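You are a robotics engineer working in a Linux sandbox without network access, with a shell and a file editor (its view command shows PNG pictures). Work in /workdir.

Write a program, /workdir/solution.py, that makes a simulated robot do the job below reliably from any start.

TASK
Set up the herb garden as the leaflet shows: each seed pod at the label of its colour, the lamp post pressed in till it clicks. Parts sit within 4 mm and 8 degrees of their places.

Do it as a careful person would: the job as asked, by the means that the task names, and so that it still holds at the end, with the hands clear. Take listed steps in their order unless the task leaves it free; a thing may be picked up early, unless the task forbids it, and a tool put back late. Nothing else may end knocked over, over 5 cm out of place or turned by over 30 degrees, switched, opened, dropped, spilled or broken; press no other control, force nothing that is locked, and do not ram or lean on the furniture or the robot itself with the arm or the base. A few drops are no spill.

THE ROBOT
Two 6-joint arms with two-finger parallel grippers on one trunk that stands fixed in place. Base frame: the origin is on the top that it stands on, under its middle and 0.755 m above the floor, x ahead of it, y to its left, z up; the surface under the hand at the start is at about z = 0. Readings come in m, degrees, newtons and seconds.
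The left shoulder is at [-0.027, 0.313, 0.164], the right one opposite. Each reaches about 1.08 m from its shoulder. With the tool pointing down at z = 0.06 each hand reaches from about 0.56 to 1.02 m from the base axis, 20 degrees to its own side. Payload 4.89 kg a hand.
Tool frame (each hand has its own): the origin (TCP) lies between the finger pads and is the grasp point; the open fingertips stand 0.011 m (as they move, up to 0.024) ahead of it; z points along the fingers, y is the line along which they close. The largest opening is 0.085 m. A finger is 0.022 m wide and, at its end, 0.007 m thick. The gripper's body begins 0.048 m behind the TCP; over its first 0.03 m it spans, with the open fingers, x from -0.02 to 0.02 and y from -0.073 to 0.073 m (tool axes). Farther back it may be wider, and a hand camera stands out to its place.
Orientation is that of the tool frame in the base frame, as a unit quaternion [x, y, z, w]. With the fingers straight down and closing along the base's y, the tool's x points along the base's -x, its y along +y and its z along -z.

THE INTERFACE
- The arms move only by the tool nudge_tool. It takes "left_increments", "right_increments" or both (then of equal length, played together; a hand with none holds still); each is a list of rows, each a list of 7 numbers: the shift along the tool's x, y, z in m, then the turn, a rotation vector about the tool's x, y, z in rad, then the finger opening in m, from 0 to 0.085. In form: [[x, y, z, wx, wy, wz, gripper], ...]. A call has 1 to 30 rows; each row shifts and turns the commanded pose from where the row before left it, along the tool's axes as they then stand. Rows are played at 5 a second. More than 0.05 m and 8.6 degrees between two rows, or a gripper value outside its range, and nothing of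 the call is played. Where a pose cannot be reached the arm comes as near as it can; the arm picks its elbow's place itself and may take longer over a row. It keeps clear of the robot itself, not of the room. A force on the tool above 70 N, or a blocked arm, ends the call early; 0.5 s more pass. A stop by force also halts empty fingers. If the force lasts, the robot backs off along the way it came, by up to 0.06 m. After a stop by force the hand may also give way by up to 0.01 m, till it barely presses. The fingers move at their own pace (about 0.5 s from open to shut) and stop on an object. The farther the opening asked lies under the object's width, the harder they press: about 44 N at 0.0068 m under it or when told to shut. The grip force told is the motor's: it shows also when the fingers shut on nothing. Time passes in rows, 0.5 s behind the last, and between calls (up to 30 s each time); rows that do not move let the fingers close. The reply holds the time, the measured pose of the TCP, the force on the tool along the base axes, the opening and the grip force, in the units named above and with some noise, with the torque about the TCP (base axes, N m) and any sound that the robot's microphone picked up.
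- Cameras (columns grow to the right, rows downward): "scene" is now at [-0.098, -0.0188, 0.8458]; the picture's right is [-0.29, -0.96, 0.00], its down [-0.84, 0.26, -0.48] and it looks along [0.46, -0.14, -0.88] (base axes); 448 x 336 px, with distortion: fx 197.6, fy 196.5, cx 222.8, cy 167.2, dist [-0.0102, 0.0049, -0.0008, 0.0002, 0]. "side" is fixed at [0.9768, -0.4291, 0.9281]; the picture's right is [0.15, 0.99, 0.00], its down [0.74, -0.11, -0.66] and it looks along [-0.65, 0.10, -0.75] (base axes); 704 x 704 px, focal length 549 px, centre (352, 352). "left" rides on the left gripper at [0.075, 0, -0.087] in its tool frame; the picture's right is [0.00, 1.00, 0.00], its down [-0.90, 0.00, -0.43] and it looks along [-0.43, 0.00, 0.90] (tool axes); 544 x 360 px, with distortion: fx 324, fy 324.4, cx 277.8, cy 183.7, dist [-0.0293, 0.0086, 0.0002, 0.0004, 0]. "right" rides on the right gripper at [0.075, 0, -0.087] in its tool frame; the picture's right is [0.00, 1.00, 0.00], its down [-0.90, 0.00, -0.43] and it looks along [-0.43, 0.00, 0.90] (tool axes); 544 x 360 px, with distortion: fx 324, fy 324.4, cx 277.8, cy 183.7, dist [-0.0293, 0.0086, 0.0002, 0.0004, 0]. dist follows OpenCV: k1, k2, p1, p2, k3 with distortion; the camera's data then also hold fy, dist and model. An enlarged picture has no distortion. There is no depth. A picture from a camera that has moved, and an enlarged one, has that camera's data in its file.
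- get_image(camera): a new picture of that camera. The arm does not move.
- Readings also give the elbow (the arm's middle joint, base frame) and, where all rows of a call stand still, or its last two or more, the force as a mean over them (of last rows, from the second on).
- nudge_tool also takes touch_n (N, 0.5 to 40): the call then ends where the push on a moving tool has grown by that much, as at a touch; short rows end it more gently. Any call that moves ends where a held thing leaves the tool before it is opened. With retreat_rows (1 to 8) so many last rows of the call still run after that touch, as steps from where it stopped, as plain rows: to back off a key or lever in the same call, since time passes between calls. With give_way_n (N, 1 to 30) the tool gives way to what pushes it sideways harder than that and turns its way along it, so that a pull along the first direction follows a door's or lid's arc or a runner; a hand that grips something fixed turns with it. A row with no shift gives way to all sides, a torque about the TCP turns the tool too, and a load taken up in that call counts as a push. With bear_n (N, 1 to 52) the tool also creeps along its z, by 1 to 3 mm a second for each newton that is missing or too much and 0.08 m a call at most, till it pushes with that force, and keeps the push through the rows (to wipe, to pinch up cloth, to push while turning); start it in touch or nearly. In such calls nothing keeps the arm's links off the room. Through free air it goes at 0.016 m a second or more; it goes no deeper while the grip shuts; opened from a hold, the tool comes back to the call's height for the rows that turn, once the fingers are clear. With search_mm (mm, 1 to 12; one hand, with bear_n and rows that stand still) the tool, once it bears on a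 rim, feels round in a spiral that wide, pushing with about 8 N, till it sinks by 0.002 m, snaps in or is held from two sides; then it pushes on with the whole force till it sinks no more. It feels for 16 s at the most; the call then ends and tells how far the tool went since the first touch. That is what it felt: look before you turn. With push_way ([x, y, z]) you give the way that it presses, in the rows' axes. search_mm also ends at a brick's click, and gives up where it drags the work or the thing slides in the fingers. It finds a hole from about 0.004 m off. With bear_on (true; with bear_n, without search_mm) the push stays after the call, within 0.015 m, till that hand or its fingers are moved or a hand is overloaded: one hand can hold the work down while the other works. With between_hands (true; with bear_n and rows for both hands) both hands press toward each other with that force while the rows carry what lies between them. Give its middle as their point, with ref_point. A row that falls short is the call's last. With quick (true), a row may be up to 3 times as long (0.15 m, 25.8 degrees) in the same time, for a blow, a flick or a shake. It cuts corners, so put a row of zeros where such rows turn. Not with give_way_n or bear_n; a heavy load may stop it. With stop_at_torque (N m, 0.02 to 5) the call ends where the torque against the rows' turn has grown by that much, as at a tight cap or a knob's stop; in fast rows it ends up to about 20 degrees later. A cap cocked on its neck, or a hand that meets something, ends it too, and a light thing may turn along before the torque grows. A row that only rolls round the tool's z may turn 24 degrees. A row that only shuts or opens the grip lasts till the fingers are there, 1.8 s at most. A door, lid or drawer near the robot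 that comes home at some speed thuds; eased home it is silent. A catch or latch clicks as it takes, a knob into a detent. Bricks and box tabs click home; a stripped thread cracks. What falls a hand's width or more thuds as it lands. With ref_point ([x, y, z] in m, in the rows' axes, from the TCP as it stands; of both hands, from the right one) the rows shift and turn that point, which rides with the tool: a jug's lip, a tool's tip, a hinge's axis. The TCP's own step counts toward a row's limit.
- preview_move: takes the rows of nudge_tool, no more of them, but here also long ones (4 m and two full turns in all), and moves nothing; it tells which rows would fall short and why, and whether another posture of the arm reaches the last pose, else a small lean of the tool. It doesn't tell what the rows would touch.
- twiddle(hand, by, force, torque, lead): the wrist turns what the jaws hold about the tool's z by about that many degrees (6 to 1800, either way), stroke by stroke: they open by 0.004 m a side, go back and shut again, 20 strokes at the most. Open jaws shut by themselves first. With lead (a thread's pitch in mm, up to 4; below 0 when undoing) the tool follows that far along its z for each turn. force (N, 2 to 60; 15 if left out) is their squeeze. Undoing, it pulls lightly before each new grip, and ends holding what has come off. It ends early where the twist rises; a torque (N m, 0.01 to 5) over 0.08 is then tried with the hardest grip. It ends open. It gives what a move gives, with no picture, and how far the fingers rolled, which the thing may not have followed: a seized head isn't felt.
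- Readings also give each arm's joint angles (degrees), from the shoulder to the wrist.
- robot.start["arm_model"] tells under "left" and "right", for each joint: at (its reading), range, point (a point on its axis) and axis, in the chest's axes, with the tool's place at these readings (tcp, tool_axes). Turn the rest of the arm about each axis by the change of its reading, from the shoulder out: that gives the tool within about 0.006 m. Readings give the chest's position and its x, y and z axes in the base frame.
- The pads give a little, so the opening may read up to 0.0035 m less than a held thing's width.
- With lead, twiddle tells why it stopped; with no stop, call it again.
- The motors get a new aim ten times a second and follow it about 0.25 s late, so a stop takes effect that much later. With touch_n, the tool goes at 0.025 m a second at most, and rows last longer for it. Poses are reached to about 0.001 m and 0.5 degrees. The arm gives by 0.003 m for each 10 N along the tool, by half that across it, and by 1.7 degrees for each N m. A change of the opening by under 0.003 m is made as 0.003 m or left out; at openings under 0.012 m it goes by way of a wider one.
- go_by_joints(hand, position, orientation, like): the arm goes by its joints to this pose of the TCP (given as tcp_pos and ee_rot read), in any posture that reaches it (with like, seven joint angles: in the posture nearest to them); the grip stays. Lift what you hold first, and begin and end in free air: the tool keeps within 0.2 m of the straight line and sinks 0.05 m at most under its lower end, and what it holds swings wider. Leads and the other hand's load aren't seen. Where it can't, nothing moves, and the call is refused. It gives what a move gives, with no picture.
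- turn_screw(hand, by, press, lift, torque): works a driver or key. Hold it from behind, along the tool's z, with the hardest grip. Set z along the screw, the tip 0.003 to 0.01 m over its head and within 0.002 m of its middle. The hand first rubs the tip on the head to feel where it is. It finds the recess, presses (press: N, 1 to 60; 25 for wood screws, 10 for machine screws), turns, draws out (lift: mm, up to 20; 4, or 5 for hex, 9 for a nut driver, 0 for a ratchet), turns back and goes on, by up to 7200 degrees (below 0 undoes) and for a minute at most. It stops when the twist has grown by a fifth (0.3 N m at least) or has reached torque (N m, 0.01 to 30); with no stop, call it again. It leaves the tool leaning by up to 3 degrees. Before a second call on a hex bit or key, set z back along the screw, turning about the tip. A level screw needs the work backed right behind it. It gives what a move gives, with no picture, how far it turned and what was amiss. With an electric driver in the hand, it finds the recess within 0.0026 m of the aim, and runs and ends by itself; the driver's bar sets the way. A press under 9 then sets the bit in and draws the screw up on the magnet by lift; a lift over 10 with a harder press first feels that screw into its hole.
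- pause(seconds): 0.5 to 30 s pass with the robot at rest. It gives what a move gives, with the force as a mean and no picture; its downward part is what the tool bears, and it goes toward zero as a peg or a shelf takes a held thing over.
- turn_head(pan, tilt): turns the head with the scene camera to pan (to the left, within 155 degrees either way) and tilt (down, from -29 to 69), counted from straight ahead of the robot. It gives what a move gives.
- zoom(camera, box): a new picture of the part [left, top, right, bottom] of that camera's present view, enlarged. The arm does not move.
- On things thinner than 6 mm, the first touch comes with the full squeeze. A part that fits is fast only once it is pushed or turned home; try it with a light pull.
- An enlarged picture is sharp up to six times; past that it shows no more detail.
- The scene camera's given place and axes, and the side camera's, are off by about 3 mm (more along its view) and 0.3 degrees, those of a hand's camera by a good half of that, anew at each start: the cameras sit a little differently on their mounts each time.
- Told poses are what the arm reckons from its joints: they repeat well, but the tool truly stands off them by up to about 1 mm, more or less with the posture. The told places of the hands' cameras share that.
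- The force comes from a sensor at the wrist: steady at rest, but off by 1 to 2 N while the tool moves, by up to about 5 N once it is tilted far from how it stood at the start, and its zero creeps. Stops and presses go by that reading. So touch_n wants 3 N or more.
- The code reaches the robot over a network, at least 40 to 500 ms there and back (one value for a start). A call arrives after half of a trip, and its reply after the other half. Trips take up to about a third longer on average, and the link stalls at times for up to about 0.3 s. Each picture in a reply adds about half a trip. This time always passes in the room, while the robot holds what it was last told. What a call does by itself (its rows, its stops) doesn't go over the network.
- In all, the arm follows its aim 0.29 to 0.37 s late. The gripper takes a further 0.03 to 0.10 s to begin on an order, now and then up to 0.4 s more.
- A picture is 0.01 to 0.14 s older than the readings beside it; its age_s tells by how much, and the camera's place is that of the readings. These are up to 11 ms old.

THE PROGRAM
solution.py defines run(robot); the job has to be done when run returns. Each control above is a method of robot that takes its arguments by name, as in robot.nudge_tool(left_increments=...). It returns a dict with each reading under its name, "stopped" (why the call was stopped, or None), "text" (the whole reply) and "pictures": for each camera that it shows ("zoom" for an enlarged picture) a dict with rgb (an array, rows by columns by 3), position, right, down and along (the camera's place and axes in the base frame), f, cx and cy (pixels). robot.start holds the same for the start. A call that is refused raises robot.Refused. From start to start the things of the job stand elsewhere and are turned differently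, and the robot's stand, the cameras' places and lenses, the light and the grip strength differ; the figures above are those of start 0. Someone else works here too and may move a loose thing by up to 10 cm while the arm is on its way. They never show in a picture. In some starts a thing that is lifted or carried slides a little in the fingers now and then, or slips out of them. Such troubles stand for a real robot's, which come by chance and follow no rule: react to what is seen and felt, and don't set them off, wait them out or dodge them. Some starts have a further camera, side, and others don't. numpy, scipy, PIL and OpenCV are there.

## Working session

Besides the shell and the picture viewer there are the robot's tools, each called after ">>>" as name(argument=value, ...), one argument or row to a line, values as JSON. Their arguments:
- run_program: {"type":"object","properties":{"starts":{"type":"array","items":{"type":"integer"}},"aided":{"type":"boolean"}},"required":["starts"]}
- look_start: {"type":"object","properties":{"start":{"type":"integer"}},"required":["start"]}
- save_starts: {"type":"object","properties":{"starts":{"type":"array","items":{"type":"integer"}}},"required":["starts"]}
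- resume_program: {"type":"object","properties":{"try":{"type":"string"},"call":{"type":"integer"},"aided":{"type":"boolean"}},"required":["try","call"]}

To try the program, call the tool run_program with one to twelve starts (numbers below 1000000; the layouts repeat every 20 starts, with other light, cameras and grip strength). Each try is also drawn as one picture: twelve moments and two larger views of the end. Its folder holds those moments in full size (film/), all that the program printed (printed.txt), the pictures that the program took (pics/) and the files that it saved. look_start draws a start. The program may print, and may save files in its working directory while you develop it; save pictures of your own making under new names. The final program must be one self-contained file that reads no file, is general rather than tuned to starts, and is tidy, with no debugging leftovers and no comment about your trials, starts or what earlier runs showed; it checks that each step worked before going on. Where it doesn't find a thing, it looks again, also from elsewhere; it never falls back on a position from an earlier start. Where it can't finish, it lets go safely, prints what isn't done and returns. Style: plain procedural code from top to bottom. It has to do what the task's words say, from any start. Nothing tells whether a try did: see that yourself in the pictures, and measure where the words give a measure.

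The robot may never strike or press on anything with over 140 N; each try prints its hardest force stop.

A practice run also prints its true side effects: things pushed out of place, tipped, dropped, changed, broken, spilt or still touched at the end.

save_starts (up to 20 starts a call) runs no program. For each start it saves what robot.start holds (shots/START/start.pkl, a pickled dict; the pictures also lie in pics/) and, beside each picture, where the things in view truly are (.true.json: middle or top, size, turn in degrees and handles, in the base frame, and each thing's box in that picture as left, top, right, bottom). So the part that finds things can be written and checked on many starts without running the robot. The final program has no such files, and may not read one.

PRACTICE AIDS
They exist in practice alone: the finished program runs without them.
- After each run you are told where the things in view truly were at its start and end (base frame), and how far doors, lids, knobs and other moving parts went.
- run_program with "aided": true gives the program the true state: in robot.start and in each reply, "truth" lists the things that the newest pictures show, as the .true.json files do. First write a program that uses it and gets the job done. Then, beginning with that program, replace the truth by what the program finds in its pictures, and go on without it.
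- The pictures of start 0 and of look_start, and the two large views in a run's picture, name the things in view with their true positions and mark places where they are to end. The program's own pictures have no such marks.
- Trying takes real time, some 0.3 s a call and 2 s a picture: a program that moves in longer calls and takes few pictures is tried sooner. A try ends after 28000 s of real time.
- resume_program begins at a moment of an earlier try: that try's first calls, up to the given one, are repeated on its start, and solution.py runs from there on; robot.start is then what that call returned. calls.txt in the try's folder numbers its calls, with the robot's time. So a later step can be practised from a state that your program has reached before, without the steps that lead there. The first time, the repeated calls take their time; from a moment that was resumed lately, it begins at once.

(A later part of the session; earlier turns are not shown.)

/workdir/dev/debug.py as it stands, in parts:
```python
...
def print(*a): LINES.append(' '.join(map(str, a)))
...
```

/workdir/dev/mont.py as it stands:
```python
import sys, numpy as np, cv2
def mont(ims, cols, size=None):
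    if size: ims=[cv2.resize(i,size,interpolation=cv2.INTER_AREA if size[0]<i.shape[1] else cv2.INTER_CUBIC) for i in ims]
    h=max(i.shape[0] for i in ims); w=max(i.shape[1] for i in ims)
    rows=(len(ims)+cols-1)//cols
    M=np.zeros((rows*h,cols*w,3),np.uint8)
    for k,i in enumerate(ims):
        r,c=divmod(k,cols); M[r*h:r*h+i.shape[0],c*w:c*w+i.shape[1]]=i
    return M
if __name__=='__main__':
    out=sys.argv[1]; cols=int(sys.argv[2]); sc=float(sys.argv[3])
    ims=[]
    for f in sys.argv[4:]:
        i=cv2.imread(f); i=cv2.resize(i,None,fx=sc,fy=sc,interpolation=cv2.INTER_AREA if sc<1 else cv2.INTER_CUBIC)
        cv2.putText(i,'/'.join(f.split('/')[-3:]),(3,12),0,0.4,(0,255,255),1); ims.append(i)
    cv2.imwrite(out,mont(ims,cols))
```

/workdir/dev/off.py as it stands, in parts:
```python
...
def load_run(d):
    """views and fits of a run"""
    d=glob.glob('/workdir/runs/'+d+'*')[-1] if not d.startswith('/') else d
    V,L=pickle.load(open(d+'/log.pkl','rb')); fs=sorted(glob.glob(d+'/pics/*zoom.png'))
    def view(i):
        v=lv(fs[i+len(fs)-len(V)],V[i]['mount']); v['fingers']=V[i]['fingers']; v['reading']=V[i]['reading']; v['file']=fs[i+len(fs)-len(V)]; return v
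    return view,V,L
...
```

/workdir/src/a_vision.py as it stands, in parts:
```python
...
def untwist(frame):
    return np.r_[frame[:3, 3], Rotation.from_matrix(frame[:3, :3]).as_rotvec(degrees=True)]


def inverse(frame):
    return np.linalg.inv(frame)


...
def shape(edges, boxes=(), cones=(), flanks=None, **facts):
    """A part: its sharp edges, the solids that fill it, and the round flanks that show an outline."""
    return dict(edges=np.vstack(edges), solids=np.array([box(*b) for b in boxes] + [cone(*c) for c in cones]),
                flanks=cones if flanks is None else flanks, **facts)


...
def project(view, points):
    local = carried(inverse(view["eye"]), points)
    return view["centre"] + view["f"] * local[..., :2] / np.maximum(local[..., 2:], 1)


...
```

```bash
cd /workdir; cat dev/debug.py dev/sab.py dev/off.py dev/ed.py dev/show2.py; ls runs; df -h /workdir | tail -1
```

```text
# ---- debug hooks (dev only)
import pickle, time
np.set_printoptions(precision=2, suppress=True, linewidth=200)
LOG = []; VIEWS = []; LINES = []; _print = print
def print(*a): LINES.append(' '.join(map(str, a)))
_make_view, _fit, _play, _run = make_view, fit, play, run
def make_view(shot, mount, fingers):
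    v = _make_view(shot, mount, fingers); v['id'] = len(VIEWS)
    VIEWS.append(dict(mount=mount, fingers=fingers, told=v['told'], f=shot['f'], cx=shot['cx'], reading={k: x for k, x in state['reading'].items() if k not in ('pictures', 'text', 'arm_model')}))
    return v
def fit(view, kind, frame, spread, reach=2.0, others=NOTHING, pivot=None, least=0.35):
    r = _fit(view, kind, frame, spread, reach, others, pivot, least)
    LOG.append(dict(view=view[-1]['id'], views=[v['id'] for v in view], kind=kind, guess=frame, result=r[0], q=r[1], others=others, spread=spread, reach=reach, pivot=pivot))
    return r
def play(hand, rows, **options):
    ok = _play(hand, rows, **options); r = state['reading']
    extra = [l for l in r['text'].split('\n') if not l.startswith(('stops so far', 'left_', 'right_', 'chest', 'head pan', 'time_s', 'left joints', 'right joints', 'truth'))]
    if extra: print('    [%s t=%.0f]' % (hand, r['time_s']), np.array(r[hand + '_tcp_pos']) * 1000, r[hand + '_wrist_force'], ' | '.join(extra).replace("; the commanded pose now lies on the row's line, as far along as the tool got", '').replace('the force on the tool changed by as much as was asked', 'TOUCH')[:330])
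    return ok
def dbg(*a): print('  .', *[np.round(x, 2) if isinstance(x, (float, np.ndarray, np.floating)) else x for x in a], '(v%d t%.0f)' % (len(VIEWS) - 1, state['reading']['time_s']))
RESUME = None
def checkpoint(name, **more):
    d = {k: v for k, v in state.items() if k not in ('robot', 'reading')}; d['more'] = more
    d['lens'] = {h: dict(rgb=np.zeros(state['lens'][h]['rgb'].shape[:2] + (0,)), f=state['lens'][h]['f'], cx=state['lens'][h]['cx'], cy=state['lens'][h]['cy']) for h in SIDES}
    pickle.dump(d, open('cp_%s.pkl' % name.replace(' ', ''), 'wb')); print('  CP', name, 't=%.1f' % state['reading']['time_s'])
def restore():
    if RESUME:
        import base64; state.update(pickle.loads(base64.b64decode(RESUME)))
def run(robot):
    try: _run(robot)
    finally:
        pickle.dump((VIEWS, LOG), open('log.pkl', 'wb'))
        open('log.txt', 'w').write('\n'.join(LINES) + '\n'); _print(LINES[-1][:90], '| cpu', round(time.process_time()), 'views', len(VIEWS))
if 'sabotage' not in globals():
    def sabotage(hand, part, grip, way): return False


# ---- induced drops (dev only)
import random
DROPPED = set(); DROP = dict(circulator=1, deck=1, gauge=1, basket=.7, pod=.7, dome=.6, post=1, lamp=1)
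def sabotage(hand, part, grip, way):
    name = steps_left()[0]["name"]
    if name in DROPPED: return False
    DROPPED.add(name)
    if random.random() > DROP[part["kind"]]: return False
    rows = rows_through(hand, way, 22)
    n = min(len(rows) - 3, random.randint(4, 20))
    rows = rows[:n + 2]
    state["opening"][hand] = grip["width"] + 4
    for r in rows[n:]: r[6] = state["opening"][hand] / 1000
    play(hand, rows)
    print('  SABOTAGE', n, measured(hand)[:3, 3])
    return True
import sys,json,glob,time,pickle
import numpy as np, cv2
np.set_printoptions(precision=2,suppress=True,linewidth=170)
exec(''.join(open(f).read() for f in sorted(glob.glob('/workdir/src/[a-z]_*.py'))))
def dbg(*a): print('  .', *[np.round(x, 2) if isinstance(x, (float, np.ndarray, np.floating)) else x for x in a])
sys.path.insert(0,'/workdir/dev')
from mont import mont
NOM=np.eye(4); NOM[:3,3]=(75,0,-87); NOM[:3,:3]=np.c_[[0,1,0],[-0.902,0,-0.4319],[-0.4319,0,0.902]]; NOM[:3,:3]=Rotation.from_matrix(NOM[:3,:3]).as_matrix()
def lv(f,mount=np.eye(4),w=85):
    c=json.load(open(f[:-4]+'.json')); rgb=cv2.imread(f)[...,::-1].copy()
    if 'dist' in c:
        K=np.array([[c['f'],0,c['cx']-.5],[0,c['fy'],c['cy']-.5],[0,0,1]]); K2=K.copy(); K2[1,1]=K[0,0]
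        rgb=cv2.undistort(rgb,K,np.array(c['dist']),None,K2)
    c['rgb']=rgb
    v=make_view(c,mount,NOTHING); v['rgb']=rgb
    v['fingers']=solids_at(np.array([box(*b) for b in finger_boxes(w)]),v['told']@inverse(NOM)); return v
def overlay(v,items,sc=2,crop=None,size=None):
    im=cv2.resize(np.ascontiguousarray(v['rgb'][...,::-1]),None,fx=sc,fy=sc,interpolation=cv2.INTER_CUBIC); al=[]
    for it in items:
        kind,T=it[:2]; oth=it[3] if len(it)>3 else NOTHING
        P,n,o,f,s=nearest_edges(v,kind,T,0.6,oth); u=project(v,P); ok=f&(abs(o)<np.maximum(.8,.5*s)); al.append(u)
        for p,k in zip(u,ok): cv2.circle(im,tuple(np.round((p+.5)*sc-.5).astype(int)),1,(255,0,255) if k else (0,255,255),-1)
        if len(it)>2 and len(u) and not crop: cv2.putText(im,str(it[2]),tuple(np.round(u.mean(0)*sc).astype(int)),0,0.45,(255,255,0),1)
    if crop and len(np.vstack(al)):
        u=np.vstack(al); lo=np.maximum(u.min(0)*sc-crop,0).astype(int); hi=(u.max(0)*sc+crop).astype(int); im=im[lo[1]:hi[1],lo[0]:hi[0]].copy()
    if size: s=size/max(im.shape[:2]); im=cv2.resize(im,None,fx=s,fy=s,interpolation=cv2.INTER_AREA)
    if crop and len(items[0])>2: cv2.putText(im,str(items[0][2]),(2,12),0,0.42,(255,255,0),1)
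    return im
def load_run(d):
    """views and fits of a run"""
    d=glob.glob('/workdir/runs/'+d+'*')[-1] if not d.startswith('/') else d
    V,L=pickle.load(open(d+'/log.pkl','rb')); fs=sorted(glob.glob(d+'/pics/*zoom.png'))
    def view(i):
        v=lv(fs[i+len(fs)-len(V)],V[i]['mount']); v['fingers']=V[i]['fingers']; v['reading']=V[i]['reading']; v['file']=fs[i+len(fs)-len(V)]; return v
    return view,V,L
import os
if os.path.exists('/workdir/tmp/a.png'): os.remove('/workdir/tmp/a.png')
state.update(placed={})
def sub(p,a,b):
    p={'a':'src/a_vision.py','b':'src/b_motion.py','c':'src/c_task.py','d':'src/d_work.py'}.get(p,p); p='/workdir/'+p
    s=open(p).read(); assert s.count(a)==1,(p,a,s.count(a)); open(p,'w').write(s.replace(a,b))
def func(p,name,new):
    """replace a whole top-level function"""
    import re
    p={'a':'src/a_vision.py','b':'src/b_motion.py','c':'src/c_task.py','d':'src/d_work.py'}.get(p,p); p='/workdir/'+p
    s=open(p).read(); a=s.index('\ndef %s('%name)+1; m=re.search(r'\n\n\n(?=\S)',s[a:]); b=a+m.start()+1 if m else len(s)
    open(p,'w').write(s[:a]+new.lstrip('\n')+s[b:] if new.strip() else s[:a]+s[b+2:])
# show2.py cols scale RUN:view[:raw] ... 
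from off import *
ims=[]; sc=float(sys.argv[2]); cache={}
for a in sys.argv[3:]:
    r,i,*raw=a.split(':'); i=int(i)
    if r not in cache: cache[r]=load_run(r)
    view,V,L=cache[r]; v=view(i); best={}
    for e in L:
        if e['view']==i%len(V) and (e['kind'] not in best or e['q']>=best[e['kind']]['q']-0.03): best[e['kind']]=e
    im=overlay(v,[] if raw else [(k,e['result'],'%s%.2f'%(k[:2],e['q']),e['others']) for k,e in best.items()],sc=sc); cv2.putText(im,'%s v%d t%.0f'%(r,i%len(V),v['reading']['time_s']),(2,14),0,0.5,(0,255,255),1); ims.append(im)
cv2.imwrite('/workdir/tmp/a.png',mont(ims,int(sys.argv[1])))
002_start0
003_start0
004_start0
005_start0
006_start0
007_start1
007_start10
007_start11
007_start12
007_start15
007_start17
007_start19
007_start3
007_start6
007_start9
008_start0
009_start0
010_start0
011_start0
012_start0
013_start0
014_start0
014_start1
014_start3
014_start6
015_start0
015_start1
015_start10
015_start3
015_start6
015_start9
016_start0
016_start1
016_start10
016_start3
016_start6
016_start9
017_start0
018_start0
019_start0
020_start0
021_start0
021_start1
021_start10
021_start3
021_start6
021_start9
022_start22
022_start24
022_start25
022_start27
022_start28
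022_start33
/dev/vda        252G  3.3G   78G   5% /
```

```bash
cd /workdir; cat dev/story.py; for s in 0 1 3 6 9 10; do echo "== $s"; awk '/^[a-z]/{name=$0} /sight/{ if ($0 ~ /\] 0\.[0-3]/ || $0 ~ /\] 0\.0 /) print name": "$0}' runs/021_start$s/log.txt | cut -c1-130; done; grep -n "garden\|sight" runs/022_start24/log.txt | head -20 | cut -c1-140
```

```text
import sys,re
# story.py RUN [from-step] : the drops and recoveries, briefly
t=open('/workdir/runs/%s/log.txt'%sys.argv[1]).read().split('\n'); on=len(sys.argv)<3; n=0; mx=int(sys.argv[3]) if len(sys.argv)>3 else 999; out=[]; last=''
for l in t:
    if len(sys.argv)>2 and l==sys.argv[2]: on=True
    if not on: continue
    v=re.search(r'\(v(\d+) t(\d+)\)$',l); v=' v'+v[1] if v else ''
    l=re.sub(r'\s+',' ',re.sub(r'(\d)\.\d+(?=[ \]])',lambda m:m[0][:3],l)).replace('[ ','[').replace(' ]',']')
    if not l.startswith(' '): out.append('\n'+l+':')
    elif 'SABOT' in l: out.append('SAB'+l[9:])
    elif 'left the tool' in l: out.append('NATURAL')
    elif '. fallen' in l: out.append('fallen'+' '.join(l.split()[2:5])+v)
    elif '. examine' in l: m=re.search(r'\[(.*)\] tilt (\S+) low (\S+) (\S+) (\S+)',l); out.append('ex[%s]t%s l%s q%s%s'%(' '.join('%.0f'%float(x) for x in m[1].split()),m[2][:-2],m[3][:-2],m[4],m[5][0])+v)
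    elif 'no plan' in l: out.append('np'+l.split()[3])
    elif '. plan' in l:
        m=re.search(r'\[(.*)\] cost (\S+) depth (\S+) tilts (\S+) (\S+)',l)
        if float(m[4])>25: out.append('plan d%s t%s/%s'%(m[3],m[4],m[5]))
    elif '. hover' in l:
        q=float(l.split()[-3])
        if q<.65: out.append('hover%.2f'%q+v)
    elif '. check' in l:
        q=float(l.split()[-3]); out.append(('OK' if q>.55 else 'check%.2f'%q)+v)
    elif 'SLID' in l: out.append(l[l.index('SLID'):l.rindex(']')+1]+v)
    elif 'garden' in l or 'force' in l or 'blocked' in l or 'reach' in l: out.append(l[:150])
print(' '.join(out)[:mx*10])
== 0
== 1
== 3
== 6
== 9
== 10
lamp:   . sight post [ 0.  0.  0. -0. -0.  0.] 0.0 (v115 t867)
lamp:   . sight post [ 0.  0.  0. -0. -0.  0.] 0.0 (v116 t868)
2:  . garden [326.23 -99.41] 1.17 0.9 (v0 t5)
```

```bash
cd /workdir; grep -n "SABOTAGE\|^[a-zS]" runs/022_start27/log.txt | cut -c1-100 | head -60; grep -n "garden" runs/022_start27/log.txt | cut -c1-120 | head
```

```text
1:circulator
10:  SABOTAGE 8 [248.6  -7.3 112. ]
88:deck
100:  SABOTAGE 16 [307.1 181.1 120.4]
131:gauge
143:  SABOTAGE 8 [366.3 -15.8 126.7]
172:basket 1
203:basket 2
215:  SABOTAGE 6 [ 425.  -323.1  123.4]
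241:basket 3
253:  SABOTAGE 18 [ 374.1 -222.9  123.8]
284:basket 4
296:  SABOTAGE 8 [ 380.  -213.1  123.4]
328:basket 5
340:  SABOTAGE 13 [ 400.4 -244.    99.6]
366:pod 1
394:pod 2
419:pod 3
444:pod 4
469:pod 5
481:  SABOTAGE 7 [ 364.9 -400.2   85.6]
513:dome 1
543:dome 2
555:  SABOTAGE 16 [ 399.9 -261.6   74.1]
585:dome 3
602:  SABOTAGE 14 [ 394.8 -332.    73.8]
632:dome 4
649:  SABOTAGE 12 [ 359.2 -422.3   75.5]
679:dome 5
819:Stopped: the dome 5 could not be put in.
2:  . garden [ 296.06 -163.66] 26.09 0.91 (v0 t6)
3:  . garden [ 296.25 -163.97] 26.09 0.89 (v1 t12)
53:  . garden [ 338.5  -126.45] 26.29 0.91 (v25 t286)
55:  . garden [ 338.83 -126.61] 26.21 0.89 (v26 t291)
```

```bash
cd /workdir; sed -n 1,58p runs/022_start27/log.txt | cut -c1-170; echo; sed -n 1,14p runs/022_start24/log.txt | cut -c1-170
```

```text
circulator
  . garden [ 296.06 -163.66] 26.09 0.91 (v0 t6)
  . garden [ 296.25 -163.97] 26.09 0.89 (v1 t12)
  . cal left [ 0.6  -2.59  1.31 -0.26 -0.2  -0.3 ] [-1.05 -0.7   0.04  0.   -0.01  0.27] 0.26 4 (v5 t32)
  . seen dec(376,232)0.96 lam(376,89)1.00 pos(501,68)0.56 gau(316,68)0.55 cir(251,68)0.68 (v6 t36)
  . plan circulator at [250.59  67.57   6.47] cost -11.52 depth 4.2 tilts 0.01 0.0 turns 132.29 0.86 refused 0 (v6 t36)
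  . hover circulator [249.99  66.07   5.92] moved [ 0.6   1.5  -0.55 -0.05  0.02 -0.19] 0.94 (v7 t49)
  . grip 10.0 31.9 [-0.04  0.26  0.19  0.12  0.1  -0.11] [-0.7, 0.4, 1.3] (v7 t53)
  . way [59. 84.] (v7 t53)
  SABOTAGE 8 [248.6  -7.3 112. ]
  it slipped out
  . seen dec(376,232)0.97 lam(376,89)0.99 pos(501,67)0.57 gau(316,68)0.52 cir(223,-24)0.48 (v8 t60)
  . plan circulator at [222.89 -23.98   5.67] cost -11.52 depth 4.2 tilts 0.02 0.0 turns 25.61 0.86 refused 0 (v8 t60)
  . hover circulator [220.71 -26.13   2.29] moved [-2.92  0.93 -3.38  0.01  0.01  1.66] 0.5 (v9 t77)
  . grip 0.0 22.2 [ 0.54 -0.45 -0.88 -0.01 -0.05 -0.23] [-0.3, 0.6, 4.0] (v9 t82)
  . seen dec(375,232)0.96 lam(376,89)1.00 pos(501,67)0.55 gau(316,68)0.55 cir(226,-15)0.44 (v10 t91)
  . plan circulator at [226.17 -15.34   5.6 ] cost -10.25 depth 2.33 tilts 9.99 10.0 turns 158.13 132.84 refused 0 (v10 t91)
  . hover circulator [223.57 -18.86   1.81] moved [-4.31  0.72 -3.79 -0.01  0.02  0.9 ] 0.54 (v11 t105)
  . seen dec(376,232)0.97 lam(376,89)0.99 pos(501,68)0.56 gau(316,68)0.55 cir(227,-15)0.46 (v12 t110)
  . plan circulator at [226.87 -15.21   5.67] cost -10.26 depth 2.33 tilts 9.99 10.0 turns 157.18 132.84 refused 0 (v12 t110)
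  . hover circulator [223.55 -18.71   0.71] moved [-4.65  1.29 -4.95 -0.02  0.01  1.67] 0.57 (v13 t124)
  . seen dec(376,232)0.96 lam(376,89)1.00 pos(501,68)0.58 gau(316,68)0.51 (v14 t128)
  . fallen (223,-13,19)91/0.74 (240,6,64)85/0.68 (562,21,18)90/0.65 (247,1,60)96/0.64 (230,-17,18)92/0.62 (438,-30,20)132/0.61 (433,-9,63)139/0.61 (697,42,19)84/0.60 (v14
  . examine circulator [221.46 -14.07  24.73] tilt 87.83 low 5.59 0.78 True (v15 t161)
  . examine circulator [220.19 -15.79  13.81] tilt 89.46 low -1.9 0.8 True (v16 t170)
  . no plan 0 31 0 (v16 t170)
  . no plan 0 92 0 (v16 t170)
  . plan circulator at [237.28 -24.08  13.63] cost 4.44 depth 2.52 tilts 49.49 40.0 turns -135.05 12.79 refused 0 (v16 t170)
  . hover circulator [237.39 -25.3   17.21] moved [ 0.94  3.62 -0.59 -0.14  0.55  0.03] 0.75 (v17 t176)
  . grip 40.0 31.5 [ 0.36  0.66 -0.39 -0.07  0.08 -0.11] [1.3, -1.3, 1.4] (v17 t182)
  . way [75.] (v17 t182)
  . in hand [ 0.53  1.14  0.02 -0.    0.22  0.24] 0.4 (v18 t190)
  . seen dec(376,232)0.94 lam(376,89)0.99 pos(501,67)0.59 gau(316,68)0.55 (v19 t206)
  . fallen (227,-10,22)160/0.83 (219,-16,23)92/0.75 (247,5,65)89/0.66 (568,31,23)89/0.65 (240,11,65)91/0.64 (437,-16,63)153/0.61 (378,180,18)93/0.60 (304,-70,24)97/0.59 (
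  . examine circulator [220.04 -15.88   1.7 ] tilt 175.36 low -17.23 1.0 True (v20 t238)
  . examine circulator [220.31 -16.44  19.27] tilt 0.91 low 0.27 0.76 True (v21 t248)
  . plan circulator at [220.35 -16.15   0.27] cost -10.87 depth 4.2 tilts 0.91 0.0 turns -138.1 -149.14 refused 0 (v21 t248)
  . hover circulator [221.51 -17.11   1.16] moved [-0.06  1.5   0.9  -0.03 -0.03  0.61] 0.82 (v22 t253)
  . grip 10.0 31.9 [ 0.32  0.03 -0.58  0.15  0.06 -0.01] [0.3, 0.1, 1.1] (v22 t257)
  . way [59. 84.] (v22 t257)
  . in hand [ 0.34  0.11 -0.14  0.01  0.28 -0.63] 0.48 (v23 t262)
  . sight pen [ 7.49  0.54 -0.    0.01  0.    0.08] 0.31 (v23 t262)
  . sight tank [ 5.78  5.03  0.02  0.04 -0.    0.62] 0.27 (v23 t262)
    [left t=264] [ 216.9 -219.7  128.5] [0.0, -0.1, 6.0] stops so far: 1, the hardest at 106 N | stopped in row 4 (left hand): the force on the tool passed its limit at 1
  . way [84. 59.] (v23 t264)
    [left t=268] [219.7 -17.5 111.6] [0.2, -0.3, 0.4] stops so far: 1, the hardest at 106 N
  . in hand [ 0.33 -0.09 -0.07 -0.01 -0.   -1.2 ] 0.47 (v24 t268)
    [left t=272] [221.3 -18.3  63.6] [-0.2, -0.3, -0.1] stops so far: 1, the hardest at 106 N
    [left t=274] [221.  -18.6  53.2] [-0.2, 0.0, 0.3] stops so far: 1, the hardest at 106 N | stopped in row 10 (left hand): TOUCH
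    [left t=276] [221.  -18.6  53.2] [-0.3, -0.3, -0.3] stops so far: 1, the hardest at 106 N
    [left t=277] [221.  -17.4  87.5] [-0.2, -0.6, -1.4] stops so far: 1, the hardest at 106 N
    [left t=286] [ 326.2 -163.6  380.2] [-0.3, -0.5, -0.5] stops so far: 1, the hardest at 106 N
  . garden [ 338.5  -126.45] 26.29 0.91 (v25 t286)
    [left t=291] [ 368.8 -127.1  379.1] [-0.9, -0.2, -0.8] stops so far: 1, the hardest at 106 N
  . garden [ 338.83 -126.61] 26.21 0.89 (v26 t291)
    [left t=299] [374.4 180.2 338.6] [1.0, -1.8, 0.0] stops so far: 1, the hardest at 106 N
  . seen dec(375,232)0.94 lam(376,89)0.99 pos(501,67)0.60 gau(316,68)0.56 (v27 t299)
  . fallen (225,-12,21)149/0.76 (220,-17,24)94/0.72 (239,10,65)91/0.66 (242,-0,59)90/0.65 (428,3,100)146/0.61 (685,44,18)83/0.61 (427,-8,62)134/0.57 (569,30,18)89/0.56 (v

circulator
  . garden [326.23 -99.41] 1.17 0.9 (v0 t5)
  . cal left [ 1.37 -0.7   4.18 -0.09 -0.03  0.03] [-0.04  1.01  0.04  0.01 -0.   -0.02] 0.18 4 (v4 t26)
  . seen dec(374,231)0.93 lam(374,88)0.99 pos(499,67)0.60 gau(314,68)0.57 cir(249,68)0.74 (v5 t30)
  . plan circulator at [249.    68.05   6.48] cost -12.79 depth 4.2 tilts 0.01 0.0 turns 132.56 149.42 refused 0 (v5 t30)
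  . hover circulator [248.92  66.94   6.15] moved [ 0.09  1.11 -0.32 -0.02  0.01 -0.46] 0.95 (v6 t43)
  . grip 9.9 37.4 [ 0.07 -0.29  0.51 -0.01  0.2  -0.2 ] [0.1, -0.3, 0.3] (v6 t48)
  . way [59. 84.] (v6 t48)
  SABOTAGE 6 [246.2  -0.6 112.2]
  it slipped out
  . seen dec(374,231)0.95 lam(374,88)1.00 pos(499,67)0.62 gau(314,68)0.58 (v7 t55)
  . fallen (360,-25,20)151/0.75 (654,48,18)84/0.67 (238,66,21)142/0.65 (364,6,100)150/0.60 (359,-10,61)131/0.58 (235,2,63)156/0.56 (708,-37,20)140/0.54 (569,28,18)90/0.53
  . examine circulator [362.71 -20.58  21.1 ] tilt 151.68 low 3.09 0.64 False (v8 t88)
  . examine circulator [643.52  55.2   31.53] tilt 159.16 low 13.14 0.51 False (v9 t92)
```

```bash
cd /workdir; for s in 22 24 25 27 28 33; do echo "== $s"; awk '/\. seen/{match($0,/\(v[0-9]+/); v=substr($0,RSTART+2,RLENGTH-2); if(sab){printf "%s:%s->%s ", name, last, v; sab=0}; last=v} /^[a-z]/{name=$1 $2} /SABOT|left the tool/{sab=1}' runs/022_start$s/log.txt; echo; done
```

```text
== 22
circulator:5->7 
== 24
circulator:5->7 
== 25
circulator:5->7 deck:70->72 gauge:78->80 basket1:89->91 basket2:101->103 basket3:110->112 basket4:118->120 
== 27
circulator:6->8 deck:34->36 gauge:42->44 basket2:57->59 basket3:63->65 basket4:71->73 basket5:79->81 pod5:102->104 dome2:115->117 dome3:124->126 dome4:133->135 
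== 28
circulator:7->9 deck:14->16 gauge:22->24 basket2:40->42 basket4:56->58 
== 33
circulator:5->7 deck:14->16 gauge:20->22 basket1:37->39 basket2:47->49 basket3:53->55 basket4:61->63 pod1:74->76 pod2:80->82 dome1:98->100 dome3:110->112 dome4:117->119 dome5:124->126 post:131->133 
```

```bash
cd /workdir/dev; cat > t30.py <<'E'
from off import *
pairs=[('022_start22',5,7),('022_start24',5,7),('022_start25',118,120),('022_start28',56,58),('022_start27',133,135),('022_start33',131,133)]
ims=[]
for r,a,b in pairs:
    view,V,L=load_run(r); A,B=view(a),view(b)
    print(r, untwist(inverse(A['eye'])@B['eye']), A['grain'], A['smooth'].shape, A['smooth'].mean(), B['smooth'].mean())
    d=np.abs(A['smooth']-B['smooth']).max(2)
    ims+=[B['rgb'][...,::-1], cv2.cvtColor(np.clip(d*5,0,255).astype(np.uint8),cv2.COLOR_GRAY2BGR)]
cv2.imwrite('/workdir/tmp/a.png',mont(ims,4))
E
python3 t30.py
```

```text
022_start22 [-2.3   1.1   1.6   0.06  0.58  0.03] 1.9389806 (358, 544, 3) 97.05879 110.78322
022_start24 [ 1.38  0.3  -0.89 -0.07 -0.24 -0.32] 2.113923 (358, 544, 3) 114.58182 116.7479
022_start25 [-0.31  1.1   0.3   0.07  0.03  0.1 ] 2.1289246 (358, 544, 3) 121.23727 116.928345
022_start28 [-0.29 -1.99 -0.1  -0.    0.1   0.38] 2.156661 (358, 544, 3) 110.69046 99.82562
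022_start27 [-1.4  -0.2   0.1   0.06  0.07 -0.03] 1.9443358 (358, 544, 3) 94.02953 104.45532
022_start33 [1.72 0.89 0.39 0.42 0.33 0.42] 1.6181071 (358, 544, 3) 97.539925 111.29024
```

View /workdir/tmp/a.png

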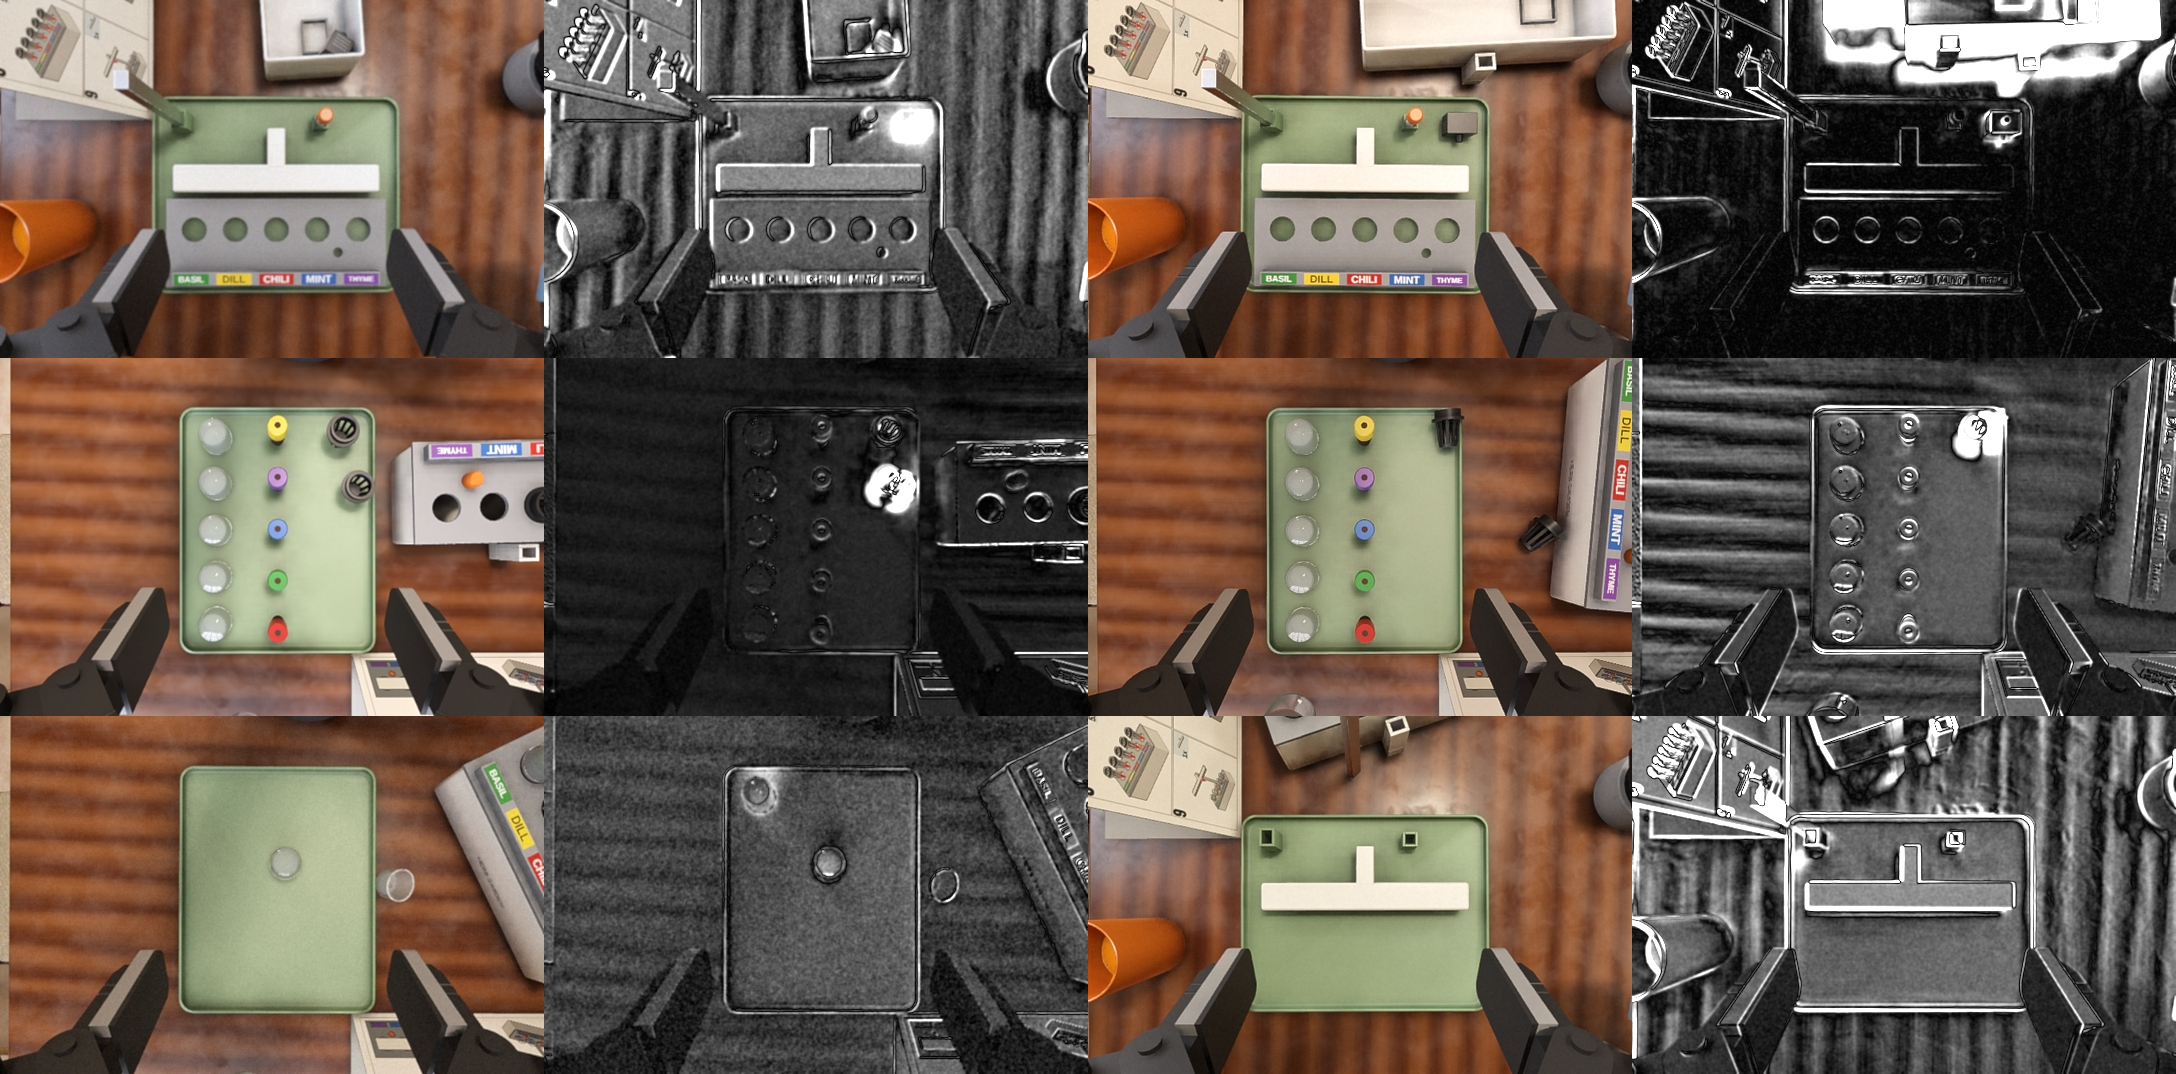

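```bash
cd /workdir/dev; cat > t30.py <<'E'
from off import *
def on_plane(view, pixels, z):
    rays = np.c_[(pixels - view["centre"]) / view["f"], np.ones(len(pixels))] @ view["eye"][:3, :3].T
    return view["eye"][:3, 3] + rays * ((z - view["eye"][2, 3]) / rays[:, 2:])
def excess(view, earlier):
    now = view["smooth"]
    marks = np.float32([(0, 0), (500, 0), (0, 300), (500, 300)])
    warp = cv2.getPerspectiveTransform(np.float32(project(earlier, on_plane(view, marks, 30))), marks)
    then = cv2.warpPerspective(earlier["smooth"], warp, now.shape[1::-1], borderMode=cv2.BORDER_REPLICATE)
    then = np.minimum(then * np.median((now + 1) / (then + 1), axis=(0, 1)), 255)
    kernel = np.ones((3, 3))
    return np.maximum(cv2.erode(then, kernel) - now, now - cv2.dilate(then, kernel)).max(2), then
if __name__=='__main__':
  pairs=[('022_start22',5,7),('022_start27',6,8),('022_start25',118,120),('022_start28',56,58),('022_start27',115,117),('022_start33',131,133),('022_start27',124,126),('022_start33',124,126)]
  ims=[]
  for r,a,b in pairs:
    view,V,L=load_run(r); A,B=view(a),view(b)
    d,then=excess(B,A)
    print(r,B['grain'],np.percentile(d,[50,90,97,99]))
    ims+=[B['rgb'][...,::-1], cv2.cvtColor(np.clip(d*12,0,255).astype(np.uint8),cv2.COLOR_GRAY2BGR)]
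  cv2.imwrite('/workdir/tmp/a.png',cv2.resize(mont(ims,4),None,fx=.8,fy=.8,interpolation=cv2.INTER_AREA))
E
python3 t30.py
```

```text
022_start22 2.1113307 [-0.13  2.77 11.68 37.43]
022_start27 1.838684 [ -0.15   5.6   57.07 119.33]
022_start25 2.0392456 [-0.74  0.82  3.97 12.92]
022_start28 1.9550856 [-0.34  1.63  5.1  31.69]
022_start27 2.0916228 [ 0.03  3.03 11.51 38.96]
022_start33 1.7399515 [ 0.1   3.35 18.21 44.54]
022_start27 1.9795243 [-0.02  2.17  3.94 11.36]
022_start33 1.4898746 [-0.32  1.39  4.42 14.6 ]
```

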